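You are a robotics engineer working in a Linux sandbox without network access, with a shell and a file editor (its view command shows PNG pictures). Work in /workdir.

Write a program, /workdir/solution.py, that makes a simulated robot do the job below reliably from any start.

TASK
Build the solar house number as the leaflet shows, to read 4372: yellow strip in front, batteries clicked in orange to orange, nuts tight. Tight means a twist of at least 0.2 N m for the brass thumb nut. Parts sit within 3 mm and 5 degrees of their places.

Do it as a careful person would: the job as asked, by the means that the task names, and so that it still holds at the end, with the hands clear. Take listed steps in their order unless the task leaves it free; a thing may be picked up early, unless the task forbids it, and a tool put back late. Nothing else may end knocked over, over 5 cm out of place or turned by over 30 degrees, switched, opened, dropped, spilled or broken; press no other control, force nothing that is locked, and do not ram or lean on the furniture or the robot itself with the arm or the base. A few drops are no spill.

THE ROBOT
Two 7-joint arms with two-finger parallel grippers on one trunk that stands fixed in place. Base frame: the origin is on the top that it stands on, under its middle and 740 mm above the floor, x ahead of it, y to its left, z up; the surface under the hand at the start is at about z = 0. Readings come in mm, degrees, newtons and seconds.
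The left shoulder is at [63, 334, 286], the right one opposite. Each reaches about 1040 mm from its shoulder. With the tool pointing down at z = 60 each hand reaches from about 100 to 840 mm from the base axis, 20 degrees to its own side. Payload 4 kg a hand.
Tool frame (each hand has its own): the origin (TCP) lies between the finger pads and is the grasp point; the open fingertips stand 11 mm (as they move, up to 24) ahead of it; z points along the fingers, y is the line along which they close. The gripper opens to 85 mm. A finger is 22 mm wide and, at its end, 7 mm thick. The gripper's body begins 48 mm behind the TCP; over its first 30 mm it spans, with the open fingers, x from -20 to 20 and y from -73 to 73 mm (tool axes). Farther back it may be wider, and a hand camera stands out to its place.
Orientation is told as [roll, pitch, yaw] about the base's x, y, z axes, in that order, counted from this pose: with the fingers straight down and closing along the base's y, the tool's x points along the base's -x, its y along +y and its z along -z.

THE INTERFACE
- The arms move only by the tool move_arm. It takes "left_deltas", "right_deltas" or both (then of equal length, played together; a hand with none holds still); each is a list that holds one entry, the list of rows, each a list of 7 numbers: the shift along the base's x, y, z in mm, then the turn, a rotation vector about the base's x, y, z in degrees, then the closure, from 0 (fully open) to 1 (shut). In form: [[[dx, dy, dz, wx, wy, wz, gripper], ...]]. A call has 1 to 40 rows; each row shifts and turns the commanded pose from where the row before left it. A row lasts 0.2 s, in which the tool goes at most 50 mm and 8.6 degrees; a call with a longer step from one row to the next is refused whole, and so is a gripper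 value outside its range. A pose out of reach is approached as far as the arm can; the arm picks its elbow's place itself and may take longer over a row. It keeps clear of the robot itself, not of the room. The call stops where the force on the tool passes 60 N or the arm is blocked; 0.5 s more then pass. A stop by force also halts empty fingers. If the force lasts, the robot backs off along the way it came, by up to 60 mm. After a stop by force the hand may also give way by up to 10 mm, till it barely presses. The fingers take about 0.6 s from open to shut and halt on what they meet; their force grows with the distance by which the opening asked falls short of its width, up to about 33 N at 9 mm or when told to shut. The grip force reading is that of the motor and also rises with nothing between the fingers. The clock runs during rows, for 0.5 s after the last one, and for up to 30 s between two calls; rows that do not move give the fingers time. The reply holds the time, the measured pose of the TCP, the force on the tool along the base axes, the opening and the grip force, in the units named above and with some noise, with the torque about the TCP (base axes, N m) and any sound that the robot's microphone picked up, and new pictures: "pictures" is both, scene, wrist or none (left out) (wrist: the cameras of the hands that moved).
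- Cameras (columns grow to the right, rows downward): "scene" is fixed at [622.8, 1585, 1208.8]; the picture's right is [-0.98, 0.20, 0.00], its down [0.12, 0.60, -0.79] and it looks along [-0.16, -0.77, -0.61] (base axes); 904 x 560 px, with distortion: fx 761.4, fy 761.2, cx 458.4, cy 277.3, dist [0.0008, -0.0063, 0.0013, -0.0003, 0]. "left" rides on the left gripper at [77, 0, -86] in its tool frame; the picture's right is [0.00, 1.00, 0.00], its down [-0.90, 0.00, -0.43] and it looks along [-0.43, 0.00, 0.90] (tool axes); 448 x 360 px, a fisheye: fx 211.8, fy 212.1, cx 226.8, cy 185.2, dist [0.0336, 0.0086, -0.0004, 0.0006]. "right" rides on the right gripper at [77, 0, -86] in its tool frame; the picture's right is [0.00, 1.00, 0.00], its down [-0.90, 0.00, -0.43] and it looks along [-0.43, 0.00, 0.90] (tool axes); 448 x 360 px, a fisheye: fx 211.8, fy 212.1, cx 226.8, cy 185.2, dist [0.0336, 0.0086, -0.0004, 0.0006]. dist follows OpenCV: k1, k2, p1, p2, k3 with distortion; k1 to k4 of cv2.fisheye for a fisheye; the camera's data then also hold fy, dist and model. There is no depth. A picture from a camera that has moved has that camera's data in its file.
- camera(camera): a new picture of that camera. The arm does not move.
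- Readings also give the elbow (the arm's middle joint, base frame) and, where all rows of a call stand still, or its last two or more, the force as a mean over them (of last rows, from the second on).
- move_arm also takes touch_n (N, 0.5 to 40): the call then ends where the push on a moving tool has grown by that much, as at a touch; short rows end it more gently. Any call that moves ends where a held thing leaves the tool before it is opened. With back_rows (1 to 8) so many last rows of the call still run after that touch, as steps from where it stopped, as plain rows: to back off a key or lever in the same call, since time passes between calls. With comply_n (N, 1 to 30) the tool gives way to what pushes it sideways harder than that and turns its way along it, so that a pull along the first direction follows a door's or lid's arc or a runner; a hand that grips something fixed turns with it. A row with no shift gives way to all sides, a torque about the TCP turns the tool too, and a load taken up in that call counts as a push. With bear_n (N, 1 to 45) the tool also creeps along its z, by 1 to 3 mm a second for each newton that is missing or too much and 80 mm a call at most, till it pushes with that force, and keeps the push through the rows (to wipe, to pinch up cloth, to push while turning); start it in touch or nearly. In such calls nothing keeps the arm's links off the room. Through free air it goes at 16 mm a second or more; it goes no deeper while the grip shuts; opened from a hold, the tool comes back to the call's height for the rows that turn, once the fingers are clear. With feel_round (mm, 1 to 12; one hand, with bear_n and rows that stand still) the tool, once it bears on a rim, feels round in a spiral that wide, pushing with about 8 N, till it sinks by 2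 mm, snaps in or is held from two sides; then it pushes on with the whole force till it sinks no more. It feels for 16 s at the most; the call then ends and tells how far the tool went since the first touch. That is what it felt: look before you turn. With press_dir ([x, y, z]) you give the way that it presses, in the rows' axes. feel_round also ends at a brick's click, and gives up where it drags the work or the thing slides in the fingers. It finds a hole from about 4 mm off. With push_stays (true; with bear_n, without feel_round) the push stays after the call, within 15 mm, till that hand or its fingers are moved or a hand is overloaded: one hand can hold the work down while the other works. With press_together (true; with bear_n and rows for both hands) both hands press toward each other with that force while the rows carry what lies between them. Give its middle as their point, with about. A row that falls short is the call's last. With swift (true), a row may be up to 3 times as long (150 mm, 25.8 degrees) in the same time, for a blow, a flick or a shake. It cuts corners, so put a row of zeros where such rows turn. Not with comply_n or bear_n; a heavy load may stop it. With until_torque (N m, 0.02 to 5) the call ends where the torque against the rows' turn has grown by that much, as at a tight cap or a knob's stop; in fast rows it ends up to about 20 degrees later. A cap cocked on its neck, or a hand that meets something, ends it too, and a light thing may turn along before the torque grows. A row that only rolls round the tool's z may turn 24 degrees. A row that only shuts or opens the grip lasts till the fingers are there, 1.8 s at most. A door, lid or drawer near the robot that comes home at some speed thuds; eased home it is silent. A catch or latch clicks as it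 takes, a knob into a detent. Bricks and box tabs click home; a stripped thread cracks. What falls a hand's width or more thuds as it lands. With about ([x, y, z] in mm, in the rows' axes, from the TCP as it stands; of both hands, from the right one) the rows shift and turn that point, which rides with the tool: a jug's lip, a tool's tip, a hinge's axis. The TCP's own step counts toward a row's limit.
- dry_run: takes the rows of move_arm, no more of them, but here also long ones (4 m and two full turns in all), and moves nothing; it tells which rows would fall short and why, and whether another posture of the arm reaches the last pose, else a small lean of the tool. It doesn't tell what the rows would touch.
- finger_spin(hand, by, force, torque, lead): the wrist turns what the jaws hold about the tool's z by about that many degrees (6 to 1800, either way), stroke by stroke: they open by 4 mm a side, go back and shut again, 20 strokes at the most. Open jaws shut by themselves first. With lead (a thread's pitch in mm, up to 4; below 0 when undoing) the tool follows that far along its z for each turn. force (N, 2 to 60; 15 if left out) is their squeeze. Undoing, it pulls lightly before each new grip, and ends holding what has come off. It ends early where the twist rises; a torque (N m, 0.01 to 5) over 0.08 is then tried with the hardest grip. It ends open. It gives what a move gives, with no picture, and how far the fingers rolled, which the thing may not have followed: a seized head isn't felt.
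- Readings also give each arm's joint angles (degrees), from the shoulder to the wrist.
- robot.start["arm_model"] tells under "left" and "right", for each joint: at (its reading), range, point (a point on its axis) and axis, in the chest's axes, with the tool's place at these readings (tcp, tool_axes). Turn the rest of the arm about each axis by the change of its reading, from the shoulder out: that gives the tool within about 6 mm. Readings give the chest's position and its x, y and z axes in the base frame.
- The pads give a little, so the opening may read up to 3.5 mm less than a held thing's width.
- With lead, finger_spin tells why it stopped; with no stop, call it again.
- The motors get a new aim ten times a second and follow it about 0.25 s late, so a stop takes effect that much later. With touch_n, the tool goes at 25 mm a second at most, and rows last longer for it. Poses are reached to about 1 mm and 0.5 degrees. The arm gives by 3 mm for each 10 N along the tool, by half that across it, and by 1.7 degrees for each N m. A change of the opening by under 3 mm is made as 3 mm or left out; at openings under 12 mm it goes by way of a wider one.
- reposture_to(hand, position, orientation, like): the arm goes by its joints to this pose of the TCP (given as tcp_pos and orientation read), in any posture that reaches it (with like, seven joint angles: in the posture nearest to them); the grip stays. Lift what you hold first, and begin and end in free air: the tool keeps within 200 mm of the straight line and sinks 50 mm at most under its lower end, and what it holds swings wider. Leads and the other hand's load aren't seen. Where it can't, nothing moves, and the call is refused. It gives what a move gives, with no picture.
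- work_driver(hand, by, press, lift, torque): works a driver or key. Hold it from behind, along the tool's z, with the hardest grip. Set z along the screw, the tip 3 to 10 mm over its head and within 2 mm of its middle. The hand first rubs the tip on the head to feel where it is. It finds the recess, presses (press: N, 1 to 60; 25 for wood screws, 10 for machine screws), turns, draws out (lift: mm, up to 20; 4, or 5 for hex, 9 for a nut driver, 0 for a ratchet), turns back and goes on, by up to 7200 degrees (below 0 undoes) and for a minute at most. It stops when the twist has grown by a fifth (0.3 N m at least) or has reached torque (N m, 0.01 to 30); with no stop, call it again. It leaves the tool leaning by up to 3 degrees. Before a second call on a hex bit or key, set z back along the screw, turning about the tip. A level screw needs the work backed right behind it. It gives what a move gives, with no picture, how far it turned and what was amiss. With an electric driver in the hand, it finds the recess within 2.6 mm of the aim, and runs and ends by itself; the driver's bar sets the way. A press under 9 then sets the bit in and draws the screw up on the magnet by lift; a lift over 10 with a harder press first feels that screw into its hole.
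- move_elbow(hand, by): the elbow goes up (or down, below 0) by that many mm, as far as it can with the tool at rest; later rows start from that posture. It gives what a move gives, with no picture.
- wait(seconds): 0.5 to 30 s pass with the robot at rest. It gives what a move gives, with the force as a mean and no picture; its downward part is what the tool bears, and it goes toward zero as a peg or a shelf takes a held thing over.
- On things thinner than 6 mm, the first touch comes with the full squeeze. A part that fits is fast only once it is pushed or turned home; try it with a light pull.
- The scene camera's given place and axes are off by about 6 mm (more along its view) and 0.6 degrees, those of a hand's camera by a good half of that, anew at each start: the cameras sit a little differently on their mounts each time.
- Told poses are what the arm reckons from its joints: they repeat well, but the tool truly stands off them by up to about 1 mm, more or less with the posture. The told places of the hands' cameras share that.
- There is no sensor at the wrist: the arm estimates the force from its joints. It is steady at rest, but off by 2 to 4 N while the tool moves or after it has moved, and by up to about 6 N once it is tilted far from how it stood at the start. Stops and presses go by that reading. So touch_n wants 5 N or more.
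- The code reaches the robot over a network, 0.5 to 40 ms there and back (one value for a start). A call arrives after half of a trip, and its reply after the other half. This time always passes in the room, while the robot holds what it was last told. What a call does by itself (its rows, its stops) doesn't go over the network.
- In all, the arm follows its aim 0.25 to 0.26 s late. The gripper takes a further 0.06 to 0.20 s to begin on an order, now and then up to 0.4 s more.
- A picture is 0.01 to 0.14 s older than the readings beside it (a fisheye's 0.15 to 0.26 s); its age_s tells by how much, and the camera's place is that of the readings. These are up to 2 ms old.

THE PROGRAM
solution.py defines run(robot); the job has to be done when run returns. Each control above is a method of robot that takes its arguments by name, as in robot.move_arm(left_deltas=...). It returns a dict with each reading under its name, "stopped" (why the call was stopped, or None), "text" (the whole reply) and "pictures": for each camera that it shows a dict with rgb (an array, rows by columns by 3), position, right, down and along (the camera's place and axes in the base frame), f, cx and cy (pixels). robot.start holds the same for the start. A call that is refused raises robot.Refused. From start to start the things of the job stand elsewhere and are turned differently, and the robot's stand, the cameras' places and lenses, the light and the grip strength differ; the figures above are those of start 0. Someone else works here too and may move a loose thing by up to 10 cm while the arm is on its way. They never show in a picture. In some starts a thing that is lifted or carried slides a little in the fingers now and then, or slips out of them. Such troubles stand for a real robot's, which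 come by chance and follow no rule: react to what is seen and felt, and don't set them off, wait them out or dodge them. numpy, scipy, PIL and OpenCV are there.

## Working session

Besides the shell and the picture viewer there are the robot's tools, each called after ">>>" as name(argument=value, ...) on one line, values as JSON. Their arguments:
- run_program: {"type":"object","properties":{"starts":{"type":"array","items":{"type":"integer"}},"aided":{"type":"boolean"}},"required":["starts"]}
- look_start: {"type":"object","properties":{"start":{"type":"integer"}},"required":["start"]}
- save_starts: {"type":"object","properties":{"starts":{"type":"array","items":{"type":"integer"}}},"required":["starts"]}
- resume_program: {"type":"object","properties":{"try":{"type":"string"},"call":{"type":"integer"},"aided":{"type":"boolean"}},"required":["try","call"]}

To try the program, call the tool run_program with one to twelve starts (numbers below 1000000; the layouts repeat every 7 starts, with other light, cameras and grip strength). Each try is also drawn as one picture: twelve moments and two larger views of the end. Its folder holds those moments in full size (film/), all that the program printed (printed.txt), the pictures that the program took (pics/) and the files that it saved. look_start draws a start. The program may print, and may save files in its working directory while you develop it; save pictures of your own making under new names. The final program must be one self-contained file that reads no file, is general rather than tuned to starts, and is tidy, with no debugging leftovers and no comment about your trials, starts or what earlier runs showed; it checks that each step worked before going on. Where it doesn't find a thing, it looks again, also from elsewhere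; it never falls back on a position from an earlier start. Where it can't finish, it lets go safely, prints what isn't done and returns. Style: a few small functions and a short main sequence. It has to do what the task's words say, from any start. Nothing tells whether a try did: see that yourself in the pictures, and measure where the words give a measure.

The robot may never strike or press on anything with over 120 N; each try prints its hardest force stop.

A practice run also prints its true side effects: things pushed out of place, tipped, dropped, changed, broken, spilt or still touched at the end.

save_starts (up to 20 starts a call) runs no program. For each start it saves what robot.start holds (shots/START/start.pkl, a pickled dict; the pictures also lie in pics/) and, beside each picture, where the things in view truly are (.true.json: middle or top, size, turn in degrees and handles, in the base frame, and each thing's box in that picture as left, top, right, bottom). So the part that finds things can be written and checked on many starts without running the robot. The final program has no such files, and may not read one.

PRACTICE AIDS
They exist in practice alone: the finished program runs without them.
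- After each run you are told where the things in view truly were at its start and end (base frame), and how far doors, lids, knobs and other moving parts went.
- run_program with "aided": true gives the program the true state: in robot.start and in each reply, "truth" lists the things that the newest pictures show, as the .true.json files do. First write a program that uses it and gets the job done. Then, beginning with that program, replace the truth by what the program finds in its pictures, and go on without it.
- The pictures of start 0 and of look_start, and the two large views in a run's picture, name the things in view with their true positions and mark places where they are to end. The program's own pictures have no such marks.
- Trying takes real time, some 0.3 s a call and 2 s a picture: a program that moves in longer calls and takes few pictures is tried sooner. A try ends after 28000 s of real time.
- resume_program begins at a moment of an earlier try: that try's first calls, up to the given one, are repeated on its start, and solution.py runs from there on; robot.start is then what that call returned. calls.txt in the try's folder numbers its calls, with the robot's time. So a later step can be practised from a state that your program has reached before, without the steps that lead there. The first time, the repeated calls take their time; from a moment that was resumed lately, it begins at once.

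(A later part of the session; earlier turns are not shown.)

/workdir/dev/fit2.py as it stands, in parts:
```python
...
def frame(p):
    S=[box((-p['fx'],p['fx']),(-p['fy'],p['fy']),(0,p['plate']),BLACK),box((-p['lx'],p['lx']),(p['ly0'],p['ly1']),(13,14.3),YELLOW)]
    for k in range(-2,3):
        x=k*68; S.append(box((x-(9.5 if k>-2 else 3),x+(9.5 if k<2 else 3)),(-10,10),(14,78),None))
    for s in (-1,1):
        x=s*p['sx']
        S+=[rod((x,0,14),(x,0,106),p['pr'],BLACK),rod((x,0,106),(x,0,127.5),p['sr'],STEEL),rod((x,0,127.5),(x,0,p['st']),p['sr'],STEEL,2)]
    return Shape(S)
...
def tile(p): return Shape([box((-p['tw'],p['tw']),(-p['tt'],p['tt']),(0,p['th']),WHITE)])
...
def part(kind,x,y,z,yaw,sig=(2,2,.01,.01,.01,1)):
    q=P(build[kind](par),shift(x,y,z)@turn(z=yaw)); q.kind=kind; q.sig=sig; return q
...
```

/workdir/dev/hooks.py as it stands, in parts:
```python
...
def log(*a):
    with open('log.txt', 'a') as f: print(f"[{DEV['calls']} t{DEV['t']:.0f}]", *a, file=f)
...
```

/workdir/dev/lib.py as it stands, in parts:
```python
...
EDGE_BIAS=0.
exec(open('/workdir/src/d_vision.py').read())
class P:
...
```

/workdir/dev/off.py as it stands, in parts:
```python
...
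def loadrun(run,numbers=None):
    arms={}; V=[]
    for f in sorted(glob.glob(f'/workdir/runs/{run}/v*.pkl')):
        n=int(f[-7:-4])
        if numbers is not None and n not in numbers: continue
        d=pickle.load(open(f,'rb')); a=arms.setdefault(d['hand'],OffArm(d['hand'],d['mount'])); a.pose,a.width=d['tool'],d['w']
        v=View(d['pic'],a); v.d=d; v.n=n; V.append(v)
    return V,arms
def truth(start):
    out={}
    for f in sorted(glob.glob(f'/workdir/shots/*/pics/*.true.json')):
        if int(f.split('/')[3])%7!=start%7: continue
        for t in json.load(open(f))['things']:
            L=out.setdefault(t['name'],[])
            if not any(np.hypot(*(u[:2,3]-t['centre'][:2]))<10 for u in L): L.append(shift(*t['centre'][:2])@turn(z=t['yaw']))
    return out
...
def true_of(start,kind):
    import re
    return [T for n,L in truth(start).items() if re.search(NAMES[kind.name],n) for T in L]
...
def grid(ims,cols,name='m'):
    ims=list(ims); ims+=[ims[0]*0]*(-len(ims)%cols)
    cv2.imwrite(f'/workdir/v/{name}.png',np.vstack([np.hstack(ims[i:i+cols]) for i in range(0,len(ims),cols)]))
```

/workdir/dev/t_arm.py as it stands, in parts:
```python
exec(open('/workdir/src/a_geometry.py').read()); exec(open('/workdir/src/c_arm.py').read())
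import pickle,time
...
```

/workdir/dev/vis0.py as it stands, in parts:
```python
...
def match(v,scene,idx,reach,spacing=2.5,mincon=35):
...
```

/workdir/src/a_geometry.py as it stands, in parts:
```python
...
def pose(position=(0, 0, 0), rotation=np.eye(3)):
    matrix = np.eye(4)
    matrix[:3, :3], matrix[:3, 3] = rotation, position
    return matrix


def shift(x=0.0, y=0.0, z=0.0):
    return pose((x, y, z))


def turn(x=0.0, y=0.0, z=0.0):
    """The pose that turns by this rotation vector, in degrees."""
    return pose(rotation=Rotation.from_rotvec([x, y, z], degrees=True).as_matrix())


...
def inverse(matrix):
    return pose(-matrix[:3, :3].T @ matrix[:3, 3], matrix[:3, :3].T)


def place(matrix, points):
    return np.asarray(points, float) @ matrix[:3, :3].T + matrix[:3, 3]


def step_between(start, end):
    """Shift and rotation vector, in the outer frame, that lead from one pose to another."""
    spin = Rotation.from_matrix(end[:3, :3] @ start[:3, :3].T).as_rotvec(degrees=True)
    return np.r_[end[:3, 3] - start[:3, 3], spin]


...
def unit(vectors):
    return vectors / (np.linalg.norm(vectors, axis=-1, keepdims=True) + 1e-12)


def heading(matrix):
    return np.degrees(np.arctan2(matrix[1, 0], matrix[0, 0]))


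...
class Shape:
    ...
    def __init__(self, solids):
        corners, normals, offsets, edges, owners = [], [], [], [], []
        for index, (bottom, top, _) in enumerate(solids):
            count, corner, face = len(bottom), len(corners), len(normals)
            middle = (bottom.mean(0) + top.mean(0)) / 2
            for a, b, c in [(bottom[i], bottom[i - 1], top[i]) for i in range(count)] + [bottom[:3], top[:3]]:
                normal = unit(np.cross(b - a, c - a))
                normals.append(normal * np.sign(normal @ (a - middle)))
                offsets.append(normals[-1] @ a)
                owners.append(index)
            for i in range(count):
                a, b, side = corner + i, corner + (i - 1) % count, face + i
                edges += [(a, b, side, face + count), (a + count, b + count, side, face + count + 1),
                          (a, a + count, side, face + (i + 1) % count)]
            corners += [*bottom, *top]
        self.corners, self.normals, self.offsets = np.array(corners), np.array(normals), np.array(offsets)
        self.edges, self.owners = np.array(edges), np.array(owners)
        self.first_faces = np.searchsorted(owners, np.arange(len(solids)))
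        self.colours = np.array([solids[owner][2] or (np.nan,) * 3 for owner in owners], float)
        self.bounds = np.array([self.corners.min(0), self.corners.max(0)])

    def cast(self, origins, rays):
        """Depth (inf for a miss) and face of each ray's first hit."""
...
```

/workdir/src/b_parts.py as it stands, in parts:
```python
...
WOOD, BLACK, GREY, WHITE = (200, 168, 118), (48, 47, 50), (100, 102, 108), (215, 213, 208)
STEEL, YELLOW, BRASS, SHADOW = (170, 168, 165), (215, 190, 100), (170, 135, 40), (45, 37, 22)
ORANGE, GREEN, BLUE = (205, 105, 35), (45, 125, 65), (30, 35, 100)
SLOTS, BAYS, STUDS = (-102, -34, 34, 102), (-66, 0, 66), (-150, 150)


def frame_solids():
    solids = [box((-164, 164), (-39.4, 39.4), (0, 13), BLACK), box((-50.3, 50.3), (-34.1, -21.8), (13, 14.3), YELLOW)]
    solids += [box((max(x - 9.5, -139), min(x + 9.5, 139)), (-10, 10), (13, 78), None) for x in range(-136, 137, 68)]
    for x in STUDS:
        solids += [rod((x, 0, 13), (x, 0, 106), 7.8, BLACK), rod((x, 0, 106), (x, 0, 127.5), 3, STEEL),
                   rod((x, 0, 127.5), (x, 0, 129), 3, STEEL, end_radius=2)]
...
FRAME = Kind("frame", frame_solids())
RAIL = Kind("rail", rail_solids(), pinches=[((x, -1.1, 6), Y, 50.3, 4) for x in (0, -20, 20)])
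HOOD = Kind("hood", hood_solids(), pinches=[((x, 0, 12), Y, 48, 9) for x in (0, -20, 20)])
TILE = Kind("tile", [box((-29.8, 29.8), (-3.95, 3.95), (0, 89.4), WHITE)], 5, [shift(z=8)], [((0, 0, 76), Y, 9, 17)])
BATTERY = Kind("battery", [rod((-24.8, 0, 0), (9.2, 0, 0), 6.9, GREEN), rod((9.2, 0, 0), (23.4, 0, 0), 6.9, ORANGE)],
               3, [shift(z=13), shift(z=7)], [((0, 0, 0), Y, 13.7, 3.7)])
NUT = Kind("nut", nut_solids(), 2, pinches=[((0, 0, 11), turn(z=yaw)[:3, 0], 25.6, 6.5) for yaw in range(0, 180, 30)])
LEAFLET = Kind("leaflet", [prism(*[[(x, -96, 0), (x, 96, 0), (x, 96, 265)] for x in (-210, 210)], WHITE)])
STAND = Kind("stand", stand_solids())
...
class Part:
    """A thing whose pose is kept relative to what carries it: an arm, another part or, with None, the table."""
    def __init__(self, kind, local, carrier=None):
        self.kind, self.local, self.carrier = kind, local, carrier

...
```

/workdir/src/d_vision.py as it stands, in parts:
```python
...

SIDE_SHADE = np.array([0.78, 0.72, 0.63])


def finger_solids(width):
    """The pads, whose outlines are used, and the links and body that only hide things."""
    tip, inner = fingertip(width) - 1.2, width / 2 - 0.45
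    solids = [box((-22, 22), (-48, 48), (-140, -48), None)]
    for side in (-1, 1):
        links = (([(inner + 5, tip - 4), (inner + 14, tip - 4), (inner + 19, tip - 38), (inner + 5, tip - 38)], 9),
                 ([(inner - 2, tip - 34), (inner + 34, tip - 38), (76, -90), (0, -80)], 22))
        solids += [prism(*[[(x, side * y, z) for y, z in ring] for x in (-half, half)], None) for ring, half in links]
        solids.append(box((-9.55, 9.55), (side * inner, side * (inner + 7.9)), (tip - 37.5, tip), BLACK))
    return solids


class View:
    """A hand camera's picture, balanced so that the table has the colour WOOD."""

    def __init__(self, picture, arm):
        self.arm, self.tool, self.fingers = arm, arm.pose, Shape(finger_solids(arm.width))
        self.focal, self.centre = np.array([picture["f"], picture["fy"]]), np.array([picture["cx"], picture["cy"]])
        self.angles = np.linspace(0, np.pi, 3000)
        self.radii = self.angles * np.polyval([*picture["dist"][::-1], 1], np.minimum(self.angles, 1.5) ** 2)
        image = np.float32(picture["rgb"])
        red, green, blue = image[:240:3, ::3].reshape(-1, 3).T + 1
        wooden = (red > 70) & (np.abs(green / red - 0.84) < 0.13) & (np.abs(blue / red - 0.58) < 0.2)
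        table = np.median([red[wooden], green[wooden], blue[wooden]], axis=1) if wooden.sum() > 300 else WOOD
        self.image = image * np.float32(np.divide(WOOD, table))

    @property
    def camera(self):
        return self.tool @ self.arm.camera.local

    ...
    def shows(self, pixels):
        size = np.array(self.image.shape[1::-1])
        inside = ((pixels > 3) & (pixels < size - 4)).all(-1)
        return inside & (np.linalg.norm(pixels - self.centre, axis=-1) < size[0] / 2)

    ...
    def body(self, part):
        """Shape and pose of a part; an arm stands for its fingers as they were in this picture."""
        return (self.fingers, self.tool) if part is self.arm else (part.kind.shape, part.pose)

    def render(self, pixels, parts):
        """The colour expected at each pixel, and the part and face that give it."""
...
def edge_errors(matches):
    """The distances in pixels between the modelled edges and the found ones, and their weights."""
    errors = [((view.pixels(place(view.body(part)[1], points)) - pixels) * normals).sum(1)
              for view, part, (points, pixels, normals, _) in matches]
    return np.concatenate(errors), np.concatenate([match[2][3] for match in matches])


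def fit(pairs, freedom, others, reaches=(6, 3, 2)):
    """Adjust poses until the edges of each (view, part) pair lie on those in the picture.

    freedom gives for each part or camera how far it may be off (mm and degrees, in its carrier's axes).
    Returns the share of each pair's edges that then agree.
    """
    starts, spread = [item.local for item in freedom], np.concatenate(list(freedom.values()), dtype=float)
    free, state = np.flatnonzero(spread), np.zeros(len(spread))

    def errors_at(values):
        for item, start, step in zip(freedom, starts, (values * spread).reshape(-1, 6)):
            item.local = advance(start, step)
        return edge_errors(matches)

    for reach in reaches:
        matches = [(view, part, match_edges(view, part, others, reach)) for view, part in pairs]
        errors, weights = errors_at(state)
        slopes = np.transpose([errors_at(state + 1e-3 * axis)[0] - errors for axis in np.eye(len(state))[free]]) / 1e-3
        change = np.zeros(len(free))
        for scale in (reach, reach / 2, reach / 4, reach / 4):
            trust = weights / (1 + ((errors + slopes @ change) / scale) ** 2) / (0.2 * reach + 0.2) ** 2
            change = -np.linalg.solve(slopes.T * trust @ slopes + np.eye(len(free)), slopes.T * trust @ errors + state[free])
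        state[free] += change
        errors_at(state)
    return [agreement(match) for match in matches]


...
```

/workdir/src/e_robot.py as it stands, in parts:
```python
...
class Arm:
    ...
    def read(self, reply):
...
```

```bash
cd /workdir; python3 - <<'E'
p='/workdir/src/a_geometry.py'; s=open(p).read()
s=s.replace("""        self.bounds = np.array""","""        self.pieces = [((bottom.mean(0) + top.mean(0)) / 2, colour) for bottom, top, colour in solids]
        self.bounds = np.array""")
open(p,'w').write(s)
p='/workdir/src/d_vision.py'; s=open(p).read()
s=s.replace('''SIDE_SHADE = np.array([0.78, 0.72, 0.63])
''','''SIDE_SHADE = np.array([0.78, 0.72, 0.63])
TINTS = {  # ranges of green against purple, red against blue, and log brightness
    WOOD: ((0.01, 0.065), (0.11, 0.28), (-0.55, 9)), BLACK: ((-0.3, 0.1), (-1, 0.3), (-9, -0.75)),
    GREY: ((-0.05, 0.05), (-0.08, 0.07), (-0.75, -0.1)), WHITE: ((-0.05, 0.05), (-0.08, 0.1), (0.05, 9)),
    BLUE: ((-1, 0.03), (-1, 0.01), (-9, 9)), GREEN: ((0.2, 2), (-1, 0.2), (-9, 9)),
    ORANGE: ((-1, -0.01), (0.15, 1), (-9, 9)), YELLOW: ((0.06, 0.3), (0.11, 1), (-9, 9)),
    BRASS: ((0.07, 0.4), (0.11, 1), (-9, 9))}


def likeness(image, colour):
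    """From 0 to 1, how much each pixel looks like a thing of this colour."""
    red, green, blue = np.moveaxis(image + 8, -1, 0)
    total = red + green + blue
    features = np.stack([(2 * green - red - blue) / total, (red - blue) / total, np.log(total / 500)], -1)
    low, high = np.transpose(TINTS[colour])
    return np.float32(np.clip(0.5 + np.minimum(features - low, high - features) / [0.03, 0.05, 0.25], 0, 1).prod(-1))
''')
s=s.replace('''        self.image = image * np.float32(np.divide(WOOD, table))
''','''        self.image = image * np.float32(np.divide(WOOD, table))
        self.likeness = functools.cache(functools.partial(likeness, self.image))
        self.clear = np.ones(image.shape[:2], np.float32)
        self.hide([arm, arm.load] if arm.load else [arm])
''')
s=s.replace('''        return (self.fingers, self.tool) if part is self.arm else (part.kind.shape, part.pose)
''','''        if part is self.arm:
            return self.fingers, self.tool
        return part.kind.shape, self.tool @ part.local if part.carrier is self.arm else part.pose

    def hide(self, parts):
        """Leave what these parts cover out of searches."""
        rows, columns = self.clear.shape
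        pixels = np.stack(np.mgrid[1.5:columns:4, 1.5:rows:4], -1).reshape(-1, 2)
        clear = self.shows(pixels) & (self.render(pixels, parts)[1][:, 0] < 0)
        self.clear *= cv2.resize(np.float32(clear).reshape(columns // 4, -1).T, (columns, rows)) > 0.9
''')
s+='''

# ---------------------------------------------------------------- finding things

def seen(views, points, colour):
    """How much each point of a grid looks like the colour, with near views counting most; nan where none shows it."""
    total = weight = 0
    for view in views:
        pixels = view.pixels(points)
        share = view.colours(pixels, view.clear) * (300 / np.linalg.norm(points - view.camera[:3, 3], axis=-1)) ** 4
        total, weight = total + share * view.colours(pixels, view.likeness(colour)), weight + share
    return np.float32(total / np.where(weight > 0.01, weight, np.nan))


def table_grid(centre, radius, step):
    offsets = np.arange(-radius, radius + step, step)
    return np.stack(np.meshgrid(centre[0] + offsets, centre[1] + offsets, [0], indexing="ij"), -1)[:, :, 0]


def marks(kind, rest, margin):
    """Points on a resting part that have a colour (weight above 0) and points around it that lack it (below 0)."""
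    corners = place(rest, kind.shape.corners)
    inner, outer = [], []
    for low, high in zip(corners.min(0)[:2], corners.max(0)):
        count = round(0.75 * np.sqrt(high - low))
        middles = low + (np.arange(count) + 0.5) / count * (high - low)
        inner.append(np.r_[middles[0], middles, middles[-1]])
        outer.append(np.r_[low - margin, middles, high + margin])
    inner, outer = [np.stack(np.meshgrid(*axes, [500]), -1).reshape(-1, 3) for axes in (inner, outer)]
    depth, face = kind.shape.cast(place(inverse(rest), inner), -rest[2, :3])
    colours = [tuple(colour) for colour in kind.shape.colours[face]]
    usable = np.isfinite(depth) & [colour in TINTS for colour in colours]
    inside, around = usable & (inner == outer).all(1), usable & (inner != outer).any(1)
    weights = inside / inside.sum() - around / around.sum()
    return [(*outer[i, :2], round((500 - depth[i]) / 3) * 3, colours[i], weights[i]) for i in np.flatnonzero(usable)]


def likely_poses(kind, rest, views, centre, radius):
    """Poses within the radius at which the views show the part's colours, the likeliest first."""
    size = np.ptp(place(rest, kind.shape.corners), axis=0)[:2]
    step = round(max(3, size.min() / 8))
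    border = int(np.linalg.norm(size) / 2 / step) + 4
    points, template = table_grid(centre, radius + border * step, step), marks(kind, rest, 1.3 * step + 2)
    layers = {(z, colour): np.nan_to_num(seen(views, points + z * Z, colour)) for z, colour in {m[2:4] for m in template}}
    count = len(points) - 2 * border
    best, best_yaw = np.zeros((2, count, count), np.float32)
    for yaw in np.arange(0, 360, np.degrees(2 * step / size.max())):
        score = np.zeros_like(best)
        cells = np.rint(place(turn(z=yaw), [mark[:3] for mark in template]) / step).astype(int) + border
        for (row, column, _), (_, _, z, colour, weight) in zip(cells, template):
            score += np.float32(weight) * layers[z, colour][row:row + count, column:column + count]
        best_yaw[score > best], best = yaw, np.maximum(best, score)
    for _ in range(kind.count + 3):
        row, column = np.unravel_index(best.argmax(), best.shape)
        if best[row, column] > 0.25:
            yield shift(*points[row + border, column + border]) @ turn(z=best_yaw[row, column]) @ rest
        cv2.circle(best, (int(column), int(row)), int(size.max() / 2 / step) + 1, 0, -1)


def resemblance(kind, where, views):
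    """How well the coloured pieces of a part in this pose show their colours."""
    return np.nansum([seen(views, place(where, [[middle]]), colour) for middle, colour in kind.shape.pieces if colour in TINTS])


def back_edge(views, frame):
    """The pose of the table's edge behind the frame: x along it, y away from the table."""
    points = table_grid(frame[:3, 3], 900, 10)
    wooden = np.nan_to_num(seen(views, points, WOOD) - 0.3)
    options = []
    for yaw in np.arange(-45, 45):
        edge = frame @ turn(z=yaw)
        depths = place(inverse(edge), points)[..., 1]
        beyond = np.histogram(depths, np.arange(900, 249, -5)[::-1], weights=wooden)[0][::-1].cumsum()[::-1]
        options.append((beyond.min(), yaw, 250 + 5 * beyond.argmin()))
    _, yaw, depth = min(options)
    return frame @ turn(z=yaw) @ shift(y=depth)
'''
open(p,'w').write(s)
p='/workdir/src/a_geometry.py'; s=open(p).read()
s="import functools\n\n"+s; open(p,'w').write(s)
E
cd dev; cat > t_find.py <<'E'
from off import *
for s in map(int,sys.argv[1:]):
    V,arms=loadrun(f'017_start{s}'); stand=Part(STAND,shift())
    for v in V: v.hide([stand])
    P=[stand]; C=(300,0,0)
    for k in (FRAME,LEAFLET,RAIL,HOOD,TILE,BATTERY,NUT):
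        t=time.time(); L=list(likely_poses(k,k.rests[0],V,C,600)); t=time.time()-t; out=[]; TT=true_of(s,k)
        for i,T in enumerate(L):
            p=Part(k,T); sh=fit([(v,p) for v in V],{p:(8,8,0,0,0,0 if k is NUT else 6)},P,(6,4,2)); T=p.pose
            r=[resemblance(k,T@turn(z=a),V) for a in (0,180)]
            e=min((step_between(U,T)[[0,1,5]] for U in TT),key=lambda e:np.hypot(*e[:2]))
            out.append(f"{'OK' if np.hypot(*e[:2])<8 else 'x'} {e.round().astype(int).tolist() if np.hypot(*e[:2])<30 else ''} a{max(sh):.2f} r{r[0]:.1f}/{r[1]:.1f}")
            if np.hypot(*e[:2])<8:
                if r[1]>r[0]: p.local=p.local@turn(z=180)
                P.append(p)
        print(s,k.name,'%.1fs'%t,' | '.join(out))
        if k is FRAME:
            fr={P[1]:(5,5,0,0,0,2)}; fr.update({a.camera:(4,4,6,.6,.6,.6) for a in arms.values()}); fit([(v,p) for v in V for p in [P[1],v.arm]],fr,P,(8,5,3,2)); C=P[1].pose[:3,3]
        if k is LEAFLET:
            for v in V: v.hide([P[2]])
            E=back_edge(V,P[1].pose); print('   edge normal',round(heading(E)+90),'dist from origin',round(E[:3,3]@E[:3,1]),'from frame',round((E[:3,3]-C)@E[:3,1]))
E
python3 t_find.py 20 21 22 23 24 25 26
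```

```text
20 frame 0.4s OK [1, 1, 0] a0.95 r3.7/2.8 | x  a0.32 r2.1/1.5 | x  a0.17 r0.0/0.0 | x  a0.33 r1.6/1.6
20 leaflet 0.2s x  a0.29 r0.8/0.7 | x  a0.24 r1.0/1.0 | x  a0.16 r0.9/1.0 | x  a0.10 r0.8/0.8Traceback (most recent call last):
  File "/workdir/dev/t_find.py", line 20, in <module>
    for v in V: v.hide([P[2]])
                        ~^^^
IndexError: list index out of range
```

```bash
cd /workdir/dev; python3 - <<'E'
from off import *
ims=[]
for s in (20,21,23,25):
    V,arms=loadrun(f'017_start{s}'); stand=Part(STAND,shift())
    for v in V: v.hide([stand])
    G=table_grid((300,0),700,4); row=[]
    for z,c in ((0,WOOD),(30,WHITE),(130,WHITE),(240,WHITE)):
        a=seen(V,G+z*Z,c); im=cv2.cvtColor(np.uint8(np.nan_to_num(a)*255),8); im[np.isnan(a)]=(90,0,0)
        for T in true_of(s,LEAFLET):
            q=(place(T,[(-210,-96,0),(210,-96,0),(210,96,0),(-210,96,0)])[:,:2]-G[0,0,:2])/4; cv2.polylines(im,[np.int32(q[:,::-1])],True,(0,255,0))
        for T in list(likely_poses(LEAFLET,shift(),V,(300,0),600))[:2]:
            q=(place(T,[(-210,96,0),(-210,-96,0),(210,-96,0),(210,96,0)])[:,:2]-G[0,0,:2])/4; cv2.polylines(im,[np.int32(q[:,::-1])],False,(0,0,255))
        ims.append(im[::-1,::-1])
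grid(ims,4)
E
```

```text
(no output)
```

View /workdir/v/m.png

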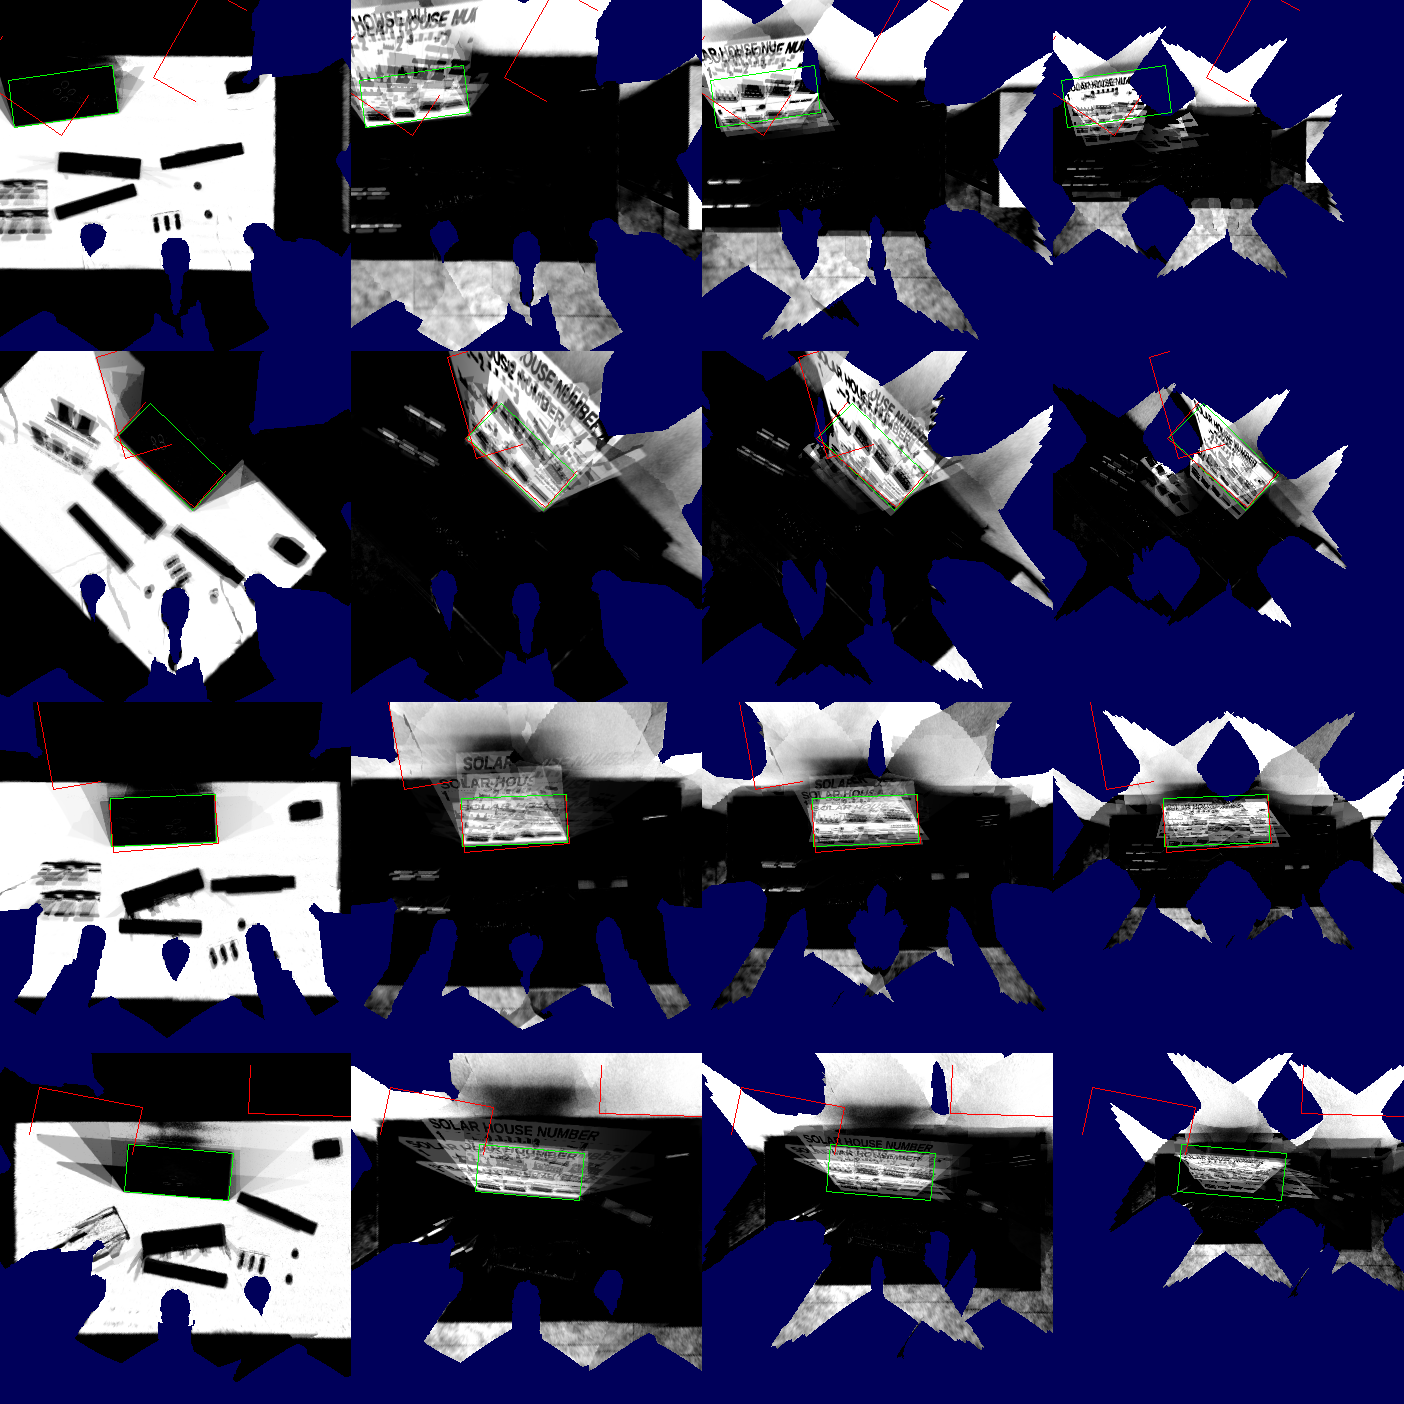

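```bash
cd /workdir; python3 - <<'E'
p='/workdir/src/d_vision.py'; s=open(p).read()
s=s.replace('''def seen(views, points, colour):
    """How much each point of a grid looks like the colour, with near views counting most; nan where none shows it."""''','''def seen(views, points, colour):
    """For a grid of points, from 1 (this colour) to -1 (wood), with near views counting most; 0 where none shows it."""''')
s=s.replace('''        total, weight = total + share * view.colours(pixels, view.likeness(colour)), weight + share
    return np.float32(total / np.where(weight > 0.01, weight, np.nan))''','''        total = total + share * view.colours(pixels, view.likeness(colour) - view.likeness(WOOD))
        weight = weight + share
    return np.float32(total / (weight + 0.005))''')
s=s.replace("step = round(max(3, size.min() / 8))","step = round(np.clip(size.min() / 8, 3, 10))")
s=s.replace("np.nan_to_num(seen(views, points + z * Z, colour))","seen(views, points + z * Z, colour)")
s=s.replace("best[row, column] > 0.25","best[row, column] > 0.5")
s=s.replace("np.nansum([seen","np.sum([seen")
s=s.replace("wooden = np.nan_to_num(seen(views, points, WOOD) - 0.3)","pale = seen(views, points, WHITE)")
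s=s.replace("weights=wooden)","weights=-pale)")
s=s.replace("yield shift(*points[row + border, column + border]) @ turn(z=best_yaw[row, column]) @ rest","yield shift(*points[row + border, column + border]) @ turn(z=best_yaw[row, column]) @ rest; likely_poses.s=best[row,column]")
open(p,'w').write(s)
E
cd dev; cat > t_find.py <<'E'
from off import *
for s in map(int,sys.argv[1:]):
    V,arms=loadrun(f'017_start{s}'); stand=Part(STAND,shift())
    for v in V: v.hide([stand])
    P=[stand]; C=(300,0,0)
    for k in (FRAME,LEAFLET,RAIL,HOOD,TILE,BATTERY,NUT):
        t=time.time(); L=[]; S=[]
        for T in likely_poses(k,k.rests[0],V,*((C,600) if k is not LEAFLET else (place(P[1].pose,(0,250,0)),220))): L.append(T); S.append(getattr(likely_poses,'s',0))
        S=S[1:]+[likely_poses.s]; t=time.time()-t; out=[]; TT=true_of(s,k)
        for T,sc in zip(L,S):
            p=Part(k,T); sh=fit([(v,p) for v in V],{p:(8,8,0,0,0,0 if k is NUT else 6)},P,(6,4,2)); T=p.pose
            r=[resemblance(k,T@turn(z=a),V) for a in (0,180)]
            e=min((step_between(U,T)[[0,1,5]] for U in TT),key=lambda e:np.hypot(*e[:2]))
            out.append(f"{'OK' if np.hypot(*e[:2])<8 else 'x'}{round(e[2]) if np.hypot(*e[:2])<8 and k in (FRAME,RAIL,LEAFLET,BATTERY) else ''} s{sc:.1f} a{max(sh):.2f}"+(f" r{r[0]:.1f}/{r[1]:.1f}" if k in (FRAME,RAIL,BATTERY) and np.hypot(*e[:2])<8 else ''))
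            if np.hypot(*e[:2])<8:
                if r[1]>r[0] and k is not LEAFLET: p.local=p.local@turn(z=180)
                P.append(p)
        print(s,k.name,'%.1fs'%t,' | '.join(out))
        if k is FRAME:
            fr={P[1]:(5,5,0,0,0,2)}; fr.update({a.camera:(4,4,6,.6,.6,.6) for a in arms.values()}); fit([(v,p) for v in V for p in [P[1],v.arm]],fr,P,(8,5,3,2)); C=P[1].pose[:3,3]
        if k is LEAFLET:
            for v in V: v.hide(P[2:])
            E=back_edge(V,P[1].pose); print('   edge normal',round(heading(E)+90),'dist from origin',round(E[:3,3]@E[:3,1]),'from frame',round((E[:3,3]-C)@E[:3,1]))
E
python3 t_find.py 20 21 22 23 24 25 26
```

```text
20 frame 0.5s OK0 s1.9 a0.95 r3.5/2.8 | x s1.2 a0.32 | x s0.8 a0.22 | x s0.7 a0.27
20 leaflet 0.4s OK0 s1.0 a0.85 | x s0.5 a0.14
   edge normal 0 dist from origin 782 from frame 440
20 rail 0.5s OK-180 s1.8 a0.83 r0.7/7.5 | x s1.0 a0.51 | x s0.8 a0.39 | x s0.7 a0.40
20 hood 0.6s OK s1.8 a0.91 | x s1.2 a0.80 | x s0.7 a0.34 | x s0.6 a0.41
20 tile 0.4s OK s1.7 a0.89 | OK s1.7 a0.90 | OK s1.7 a0.88 | OK s1.6 a0.88 | OK s1.5 a0.89 | x s1.2 a0.47 | x s1.0 a0.40 | x s1.0 a0.84
20 battery 1.2s OK0 s1.7 a0.94 r1.3/1.0 | OK0 s1.6 a0.95 r2.0/-0.0 | OK0 s1.5 a0.94 r2.0/-0.1 | x s0.7 a0.53 | x s0.7 a0.42 | x s0.7 a0.62
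20 nut 0.4s OK s1.7 a0.94 | OK s1.6 a0.76 | x s1.4 a0.39 | x s1.3 a0.31 | x s1.3 a0.33
21 frame 0.4s OK-1 s1.7 a0.57 r3.2/2.4 | x s1.1 a0.39 | x s0.8 a0.14 | x s0.7 a0.14
21 leaflet 0.3s OK0 s1.1 a0.90 | x s0.6 a0.32 | x s0.5 a0.36
   edge normal -45 dist from origin 578 from frame 435
21 rail 0.5s OK-179 s1.8 a0.89 r0.7/8.3 | x s1.1 a0.57 | x s0.8 a0.50 | x s0.7 a0.70
21 hood 0.6s OK s1.7 a0.90 | x s1.2 a0.78 | x s1.0 a0.47 | x s0.6 a0.30
21 tile 0.4s OK s1.7 a0.90 | OK s1.7 a0.89 | OK s1.7 a0.90 | OK s1.6 a0.89 | OK s1.6 a0.88 | x s0.9 a0.68 | x s0.9 a0.75 | x s0.9 a0.56
21 battery 1.1s OK1 s1.7 a0.94 r2.0/0.7 | OK1 s1.6 a0.95 r2.0/-0.3 | OK2 s1.4 a0.92 r2.0/-0.3 | x s0.7 a0.37 | x s0.6 a0.39 | x s0.6 a0.45
21 nut 0.3s OK s1.9 a0.86 | OK s1.2 a0.33 | x s1.1 a0.50 | x s1.1 a0.55 | x s1.0 a0.53
22 frame 0.4s OK0 s1.8 a0.83 r3.6/2.7 | x s0.9 a0.30 | x s0.8 a0.33 | x s0.7 a0.29
22 leaflet 0.4s OK0 s0.9 a0.85
   edge normal -45 dist from origin 533 from frame 445
22 rail 0.5s OK-180 s1.7 a0.83 r0.5/7.3 | x s1.1 a0.59 | x s0.8 a0.31 | x s0.8 a0.32
22 hood 0.7s OK s1.6 a0.94 | x s1.2 a0.53 | x s0.8 a0.52 | x s0.6 a0.37
22 tile 0.4s OK s1.9 a0.90 | OK s1.9 a0.90 | OK s1.8 a0.89 | OK s1.8 a0.90 | OK s1.8 a0.90 | x s1.2 a0.75 | x s1.1 a0.75 | x s0.9 a0.73
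22 battery 1.1s OK0 s1.7 a0.94 r1.2/1.0 | OK1 s1.6 a0.94 r2.0/-0.1 | OK0 s1.5 a0.95 r2.0/-0.2 | x s0.7 a0.52 | x s0.6 a0.45 | x s0.6 a0.37
22 nut 0.4s OK s1.8 a0.94 | OK s1.7 a0.86 | OK s1.1 a0.88 | x s1.1 a0.53 | x s1.1 a0.60
23 frame 0.4s OK1 s1.7 a0.92 r3.1/2.5 | x s1.2 a0.27 | x s0.9 a0.24 | x s0.6 a0.17
23 leaflet 0.6s OK0 s1.1 a0.76
   edge normal 0 dist from origin 684 from frame 435
23 rail 1.0s OK-180 s1.6 a0.86 r1.5/4.6 | x s1.1 a0.64 | x s0.7 a0.28 | x s0.7 a0.60
23 hood 0.6s OK s1.6 a0.97 | x s1.2 a0.56 | x s0.6 a0.44 | x s0.5 a0.29
23 tile 0.4s OK s1.8 a0.90 | OK s1.8 a0.89 | OK s1.7 a0.89 | OK s1.6 a0.89 | x s1.2 a0.50 | x s1.1 a0.80 | x s1.1 a0.59 | x s1.0 a0.77
23 battery 1.1s OK-1 s1.4 a0.94 r1.9/0.0 | OK0 s1.4 a0.93 r0.9/0.9 | OK-2 s1.3 a0.93 r1.9/-0.0 | OK174 s0.7 a0.67 r0.2/1.7 | x s0.7 a0.50 | x s0.6 a0.36
23 nut 0.4s OK s1.8 a0.84 | x s1.3 a0.37 | x s1.2 a0.31 | x s1.2 a0.40 | x s1.2 a0.41
24 frame 0.6s OK0 s1.7 a0.68 r2.7/2.1 | x s1.0 a0.61 | x s0.6 a0.42 | x s0.6 a0.14
24 leaflet 0.5s x s1.1 a0.36 | x s0.5 a0.37
   edge normal 0 dist from origin 777 from frame 475
24 rail 0.7s OK0 s1.8 a0.97 r7.3/1.4 | x s1.2 a0.64 | x s0.8 a0.45 | x s0.8 a0.58
24 hood 0.8s OK s1.8 a0.97 | x s1.2 a0.67 | x s0.9 a0.40 | x s0.7 a0.35
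24 tile 0.4s OK s1.7 a0.90 | OK s1.7 a0.90 | OK s1.7 a0.88 | OK s1.7 a0.88 | OK s1.2 a0.83 | x s0.8 a0.76 | x s0.8 a0.80 | x s0.8 a0.73
24 battery 1.3s OK0 s1.6 a0.94 r1.4/1.0 | OK0 s1.5 a0.95 r2.0/-0.1 | OK0 s1.5 a0.94 r2.0/-0.1 | x s0.7 a0.69 | x s0.7 a0.39 | x s0.6 a0.43
24 nut 0.4s OK s1.9 a0.92 | OK s1.4 a0.91 | x s1.3 a0.40 | x s1.2 a0.44 | x s1.2 a0.26
25 frame 0.4s OK0 s1.7 a0.92 r3.2/2.9 | x s1.0 a0.50 | x s0.6 a0.26 | x s0.5 a0.27
25 leaflet 0.5s x s1.0 a0.57 | x s0.5 a0.22
   edge normal 1 dist from origin 737 from frame 480
25 rail 0.7s OK0 s1.6 a0.97 r5.1/1.0 | x s1.1 a0.90 | x s0.8 a0.42 | x s0.7 a0.35
25 hood 0.6s OK s1.7 a0.94 | x s1.3 a0.53 | x s1.0 a0.55 | x s0.6 a0.31
25 tile 0.4s OK s1.6 a0.83 | OK s1.5 a0.80 | OK s1.1 a0.40 | x s1.0 a0.67 | x s0.9 a0.78 | x s0.8 a0.25 | x s0.7 a0.25 | x s0.7 a0.44
25 battery 1.2s OK-1 s1.5 a0.94 r1.1/1.0 | OK0 s1.4 a0.94 r2.0/0.0 | OK0 s1.2 a0.92 r1.7/-0.0 | x s0.7 a0.64 | x s0.7 a0.48 | x s0.7 a0.36
25 nut 0.3s OK s1.9 a0.94 | OK s1.8 a0.94 | x s1.1 a0.31 | x s1.0 a0.66 | x s1.0 a0.41
26 frame 0.4s OK-1 s1.7 a0.95 r2.4/1.7 | x s1.1 a0.33 | x s0.8 a0.15 | x s0.7 a0.38
26 leaflet 0.3s OK0 s0.7 a0.87
   edge normal 0 dist from origin 787 from frame 450
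26 rail 0.5s OK180 s1.8 a0.85 r1.6/8.7 | x s1.0 a0.66 | x s0.8 a0.39 | x s0.8 a0.51
26 hood 0.6s OK s1.8 a0.97 | x s1.3 a0.64 | x s0.6 a0.29 | x s0.6 a0.36
26 tile 0.4s OK s1.8 a0.88 | OK s1.7 a0.88 | OK s1.7 a0.89 | OK s1.6 a0.87 | OK s1.5 a0.87 | x s1.3 a0.33 | x s1.0 a0.35 | x s0.9 a0.46
26 battery 1.1s OK0 s1.6 a0.95 r2.0/-0.1 | OK0 s1.6 a0.94 r1.2/1.0 | OK0 s1.6 a0.95 r2.0/-0.2 | x s0.7 a0.84 | x s0.7 a0.00 | x s0.6 a0.17
26 nut 0.3s OK s1.5 a0.89 | OK s1.4 a0.94 | x s1.2 a0.50 | x s1.2 a0.31 | x s1.2 a0.50
```

```bash
cd /workdir; python3 - <<'E'
p='/workdir/src/d_vision.py'; s=open(p).read()
s=s.replace("; likely_poses.s=best[row,column]","")
a=s.index("    return [agreement(match)"); b=s.index("# ---------------------------------------------------------------- finding things")
s=s[:a]+'''    return {part: agreement([match for match in matches if match[1] is part]) for _, part in pairs}


def agreement(matches):
    """The share of a part's edges that lie on the picture's, taken along the direction in which it is least."""
    errors, weights = edge_errors(matches)
    shares = []
    for axis in (X, Y):
        moved = [(view, part, (points + 0.1 * axis, *rest)) for view, part, (points, *rest) in matches]
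        sway = (edge_errors(moved)[0] - errors) ** 2
        shares.append(sway @ ((weights > 0) & (np.abs(errors) < 1.3)) / (sway.sum() + sway.max(initial=1e-9)))
    return min(shares)


'''+s[b:]
s=s.replace("Returns the share of each pair's edges that then agree.","Returns how well each part then agrees.")
a=s.index("def back_edge")
s=s[:a]+'''def back_edge(views, frame):
    """The pose of the table's edge behind the frame: x along it, y away from the table."""
    points = table_grid(frame[:3, 3], 900, 10)
    wooden, depths, options = -seen(views, points, WHITE), np.arange(250, 900, 5), []
    for yaw in range(-45, 46):
        strips = np.histogram(place(inverse(frame @ turn(z=yaw)), points)[..., 1], depths, weights=wooden)[0]
        beyond = strips[::-1].cumsum()[::-1]
        options.append((beyond.min(), yaw, depths[beyond.argmin()]))
    _, yaw, depth = min(options)
    return frame @ turn(z=yaw) @ shift(y=depth)


def digit_fits(tile, views, parts):
    """How well each digit matches the ink on the tile's front face."""
    xs, zs = np.meshgrid(np.arange(-22, 23, 2), np.arange(14, 77, 2))
    points = place(tile.pose, np.stack([xs, np.full(xs.shape, -4), zs], -1))
    ink, weight = np.zeros((2, *xs.shape))
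    for view in views:
        sight = place(inverse(tile.pose), view.camera[:3, 3]) - [0, 0, 45]
        pixels = view.pixels(points)
        shown = view.shows(pixels) & (view.render(pixels.reshape(-1, 2), [tile, view.arm, *parts])[1][:, 0] == 0).reshape(xs.shape)
        if -unit(sight)[1] > 0.25 and shown.mean() > 0.5:
            share, red = shown * (sight[1] / (sight @ sight)) ** 4, view.colours(pixels)[..., 0]
            ink, weight = ink - share * red / red[shown].mean(), weight + share
    fits = dict.fromkeys(DIGITS, 0)
    for digit, stroke in DIGITS.items() if (weight > 0).mean() > 0.7 else ():
        drawn = cv2.polylines(np.zeros((90, 60), np.float32), [np.add(stroke, (30, 0))], False, 1, 8)
        fits[digit] = np.corrcoef(cv2.blur(drawn, (7, 7))[zs, xs + 30][weight > 0], ink[weight > 0] / weight[weight > 0])[0, 1]
    return fits


def read_digit(tile, views, parts):
    """Turn the tile's pose so that its digit is in front, and note the digit if it is plain to read."""
    for _ in range(2):
        fits = digit_fits(tile, views, parts)
        second, first = sorted(fits, key=fits.get)[-2:]
        if fits[first] > max(0.65, fits[second] + 0.12):
            tile.digit = first
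            return
        tile.local = tile.local @ turn(z=180)
'''
open(p,'w').write(s)
p='/workdir/src/b_parts.py'; s=open(p).read()
s=s.replace('''STUDS = (-102, -34, 34, 102), (-66, 0, 66), (-150, 150)
''','''STUDS = (-102, -34, 34, 102), (-66, 0, 66), (-150, 150)
DIGITS = {  # the stroke of each digit on its tile, as (x, z)
    "2": [(-13, 58), (-8, 67), (1, 68), (9, 62), (9, 52), (-11, 24), (18, 24)],
    "3": [(-11, 64), (-3, 69), (6, 66), (9, 57), (3, 47), (-3, 46), (7, 41), (10, 31), (4, 22), (-5, 21), (-12, 25)],
    "4": [(8, 18), (8, 70), (-14, 39), (17, 39)],
    "5": [(12, 67), (-7, 67), (-7, 47), (3, 49), (10, 42), (10, 30), (3, 22), (-6, 21), (-13, 25)],
    "7": [(-16, 66), (12, 66), (-8, 20)]}
''')
s=s.replace("self.kind, self.local, self.carrier = kind, local, carrier","self.kind, self.local, self.carrier, self.digit = kind, local, carrier, None")
open(p,'w').write(s)
E
cd dev; cat > t_find.py <<'E'
from off import *
for s in map(int,sys.argv[1:]):
    V,arms=loadrun(f'017_start{s}'); stand=Part(STAND,shift())
    for v in V: v.hide([stand])
    P=[stand]; C=(300,0,0)
    for k in (FRAME,LEAFLET,HOOD,RAIL,TILE,BATTERY,NUT):
        out=[]; TT=true_of(s,k); new=[]
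        for T in likely_poses(k,k.rests[0],V,*((C,600) if k is not LEAFLET else (place(P[1].pose,(0,250,0)),220))):
            p=Part(k,T); sh=fit([(v,p) for v in V],{p:(10,10,0,0,0,0 if k is NUT else 6)},P,(8,6,4,2) if k in (FRAME,LEAFLET) else (5,3,2))[p]; T=p.pose
            r=[resemblance(k,T@turn(z=a),V) for a in (0,180)]
            e=min((step_between(U,T)[[0,1,5]] for U in TT),key=lambda e:np.hypot(*e[:2])); ok=np.hypot(*e[:2])<(8 if k is not LEAFLET else 30)
            out.append(f"{'OK' if ok else 'x'} {sh:.2f}"+(str(e.round()) if ok and k is LEAFLET else ''))
            if ok:
                if r[1]>r[0] and k is not LEAFLET: p.local=p.local@turn(z=180)
                P.append(p); new.append(p)
        print(s,k.name,' | '.join(out))
        if k is FRAME:
            fr={P[1]:(5,5,0,0,0,2)}; fr.update({a.camera:(4,4,6,.6,.6,.6) for a in arms.values()}); fit([(v,p) for v in V for p in [P[1],v.arm]],fr,P,(8,5,3,2)); C=P[1].pose[:3,3]
        if k is TILE:
            for p in new:
                read_digit(p,V,P); f=sorted(digit_fits(p,V,P).values())[-2:]; name=[n for n,L in truth(s).items() if np.hypot(*(L[0][:2,3]-p.pose[:2,3]))<8][0].split()[1]
                print('   ',name,p.digit,np.round(f,2),end='')
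            print()
        for v in V: v.hide(new)
E
python3 t_find.py 20 21 22 23 24 25 26
```

```text
20 frame OK 0.79 | x 0.11 | x 0.11 | x 0.08
20 leaflet OK 0.71[ 0.  4. -0.] | x 0.16
20 hood OK 0.75 | x 0.50 | x 0.07 | x 0.07
20 rail OK 0.69 | x 0.37 | x 0.02 | x 0.03
20 tile OK 0.91 | OK 0.91 | OK 0.84 | OK 0.84 | OK 0.81 | x 0.22 | x 0.25 | x 0.74
    seven None [0.02 0.06]    four None [0.01 0.06]    three None [0.01 0.07]    five None [0.   0.06]    two None [0 0]
20 battery OK 0.98 | OK 0.94 | OK 0.98 | x 0.21 | x 0.27 | x 0.57
20 nut OK 0.78 | OK 0.62 | x 0.26 | x 0.22 | x 0.27
21 frame OK 0.26 | x 0.16 | x 0.07 | x 0.07
21 leaflet OK 0.58[-1. -1. -0.] | x 0.19 | x 0.18
21 hood OK 0.70 | x 0.46 | x 0.19 | x 0.19
21 rail OK 0.74 | x 0.19 | x 0.07 | x 0.14
21 tile OK 0.93 | OK 0.89 | OK 0.92 | OK 0.87 | OK 0.86 | x 0.50 | x 0.82 | x 0.40
    three 3 [0.65 0.87]    two 2 [0.63 0.79]    five 5 [0.73 0.88]    four 4 [0.47 0.89]    seven 7 [0.7  0.87]
21 battery OK 0.86 | OK 0.97 | OK 0.88 | x 0.20 | x 0.37 | x 0.19
21 nut OK 0.77 | OK 0.53 | x 0.29 | x 0.42 | x 0.21
22 frame OK 0.36 | x 0.15 | x 0.07 | x 0.05
22 leaflet OK 0.65[ 0. -1. -0.]
22 hood OK 0.88 | x 0.50 | x 0.21 | x 0.19
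22 rail OK 0.73 | x 0.79 | x 0.17 | x 0.09
22 tile OK 0.93 | OK 0.92 | OK 0.91 | OK 0.93 | OK 0.92 | x 0.80 | x 0.78 | x 0.68
    three None [0 0]    five None [0 0]    two None [0 0]    four None [0 0]    seven None [0 0]
22 battery OK 0.95 | OK 0.97 | OK 0.94 | x 0.17 | x 0.11 | x 0.21
22 nut OK 0.85 | OK 0.83 | OK 0.82 | x 0.33 | x 0.38
23 frame OK 0.58 | x 0.10 | x 0.06 | x 0.13
23 leaflet OK 0.36[-1.  2.  0.]
23 hood OK 0.93 | x 0.42 | x 0.07 | x 0.09
23 rail OK 0.74 | x 0.65 | x 0.34 | x 0.02
23 tile OK 0.92 | OK 0.87 | OK 0.84 | OK 0.89 | x 0.19 | x 0.52 | x 0.77 | x 0.82
    four None [0.04 0.09]    three None [0 0]    five None [-0.    0.03]    seven None [-0.01  0.04]
23 battery OK 0.98 | OK 0.98 | OK 0.98 | x 0.13 | OK 0.49 | x 0.46
23 nut OK 0.80 | x 0.19 | x 0.21 | x 0.25 | x 0.24
24 frame OK 0.49 | x 0.11 | x 0.06 | x 0.10
24 leaflet OK 0.33[-0.  5.  0.] | x 0.01
24 hood OK 0.81 | x 0.40 | x 0.09 | x 0.00
24 rail OK 0.99 | x 0.64 | x 0.06 | x 0.04
24 tile OK 0.90 | OK 0.91 | OK 0.82 | OK 0.79 | OK 0.60 | x 0.17 | x 0.24 | x 0.76
    seven None [0 0]    four None [0 0]    three None [0 0]    five None [0 0]    two None [0 0]
24 battery OK 0.96 | OK 0.98 | OK 0.95 | x 0.23 | x 0.00 | x 0.68
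24 nut OK 0.89 | OK 0.82 | x 0.28 | x 0.33 | x 0.28
25 frame OK 0.79 | x 0.14 | x 0.24 | x 0.18
25 leaflet OK 0.31[-0. 12.  0.] | x 0.05
25 hood OK 0.88 | x 0.28 | x 0.15 | x 0.42
25 rail OK 0.95 | x 0.75 | x 0.07 | x 0.05
25 tile OK 0.78 | OK 0.71 | x 0.01 | x 0.16 | OK 0.50 | x 0.81 | x 0.33 | x 0.62
    four None [0 0]    three None [-0.03  0.02]    seven None [0 0]
25 battery OK 0.98 | OK 0.98 | OK 0.93 | x 0.53 | x 0.19 | x 0.41
25 nut OK 0.93 | OK 0.90 | x 0.24 | OK 0.37 | x 0.58
26 frame OK 0.47 | x 0.16 | x 0.07 | x 0.16
26 leaflet OK 0.49[ 1.  4. -0.]
26 hood OK 0.88 | x 0.51 | x 0.11 | x 0.09
26 rail OK 0.77 | x 0.50 | x 0.02 | x 0.05
26 tile OK 0.87 | OK 0.86 | OK 0.89 | OK 0.82 | OK 0.79 | x 0.18 | x 0.22 | x 0.39
    seven None [0 0]    three None [0 0]    four None [-0.01  0.05]    five None [-0.02  0.03]    two None [0.01 0.07]
26 battery OK 0.96 | OK 0.96 | OK 0.98 | x 0.07 | x 0.74 | x 0.11
26 nut OK 0.59 | OK 0.67 | x 0.25 | x 0.39 | x 0.47
```

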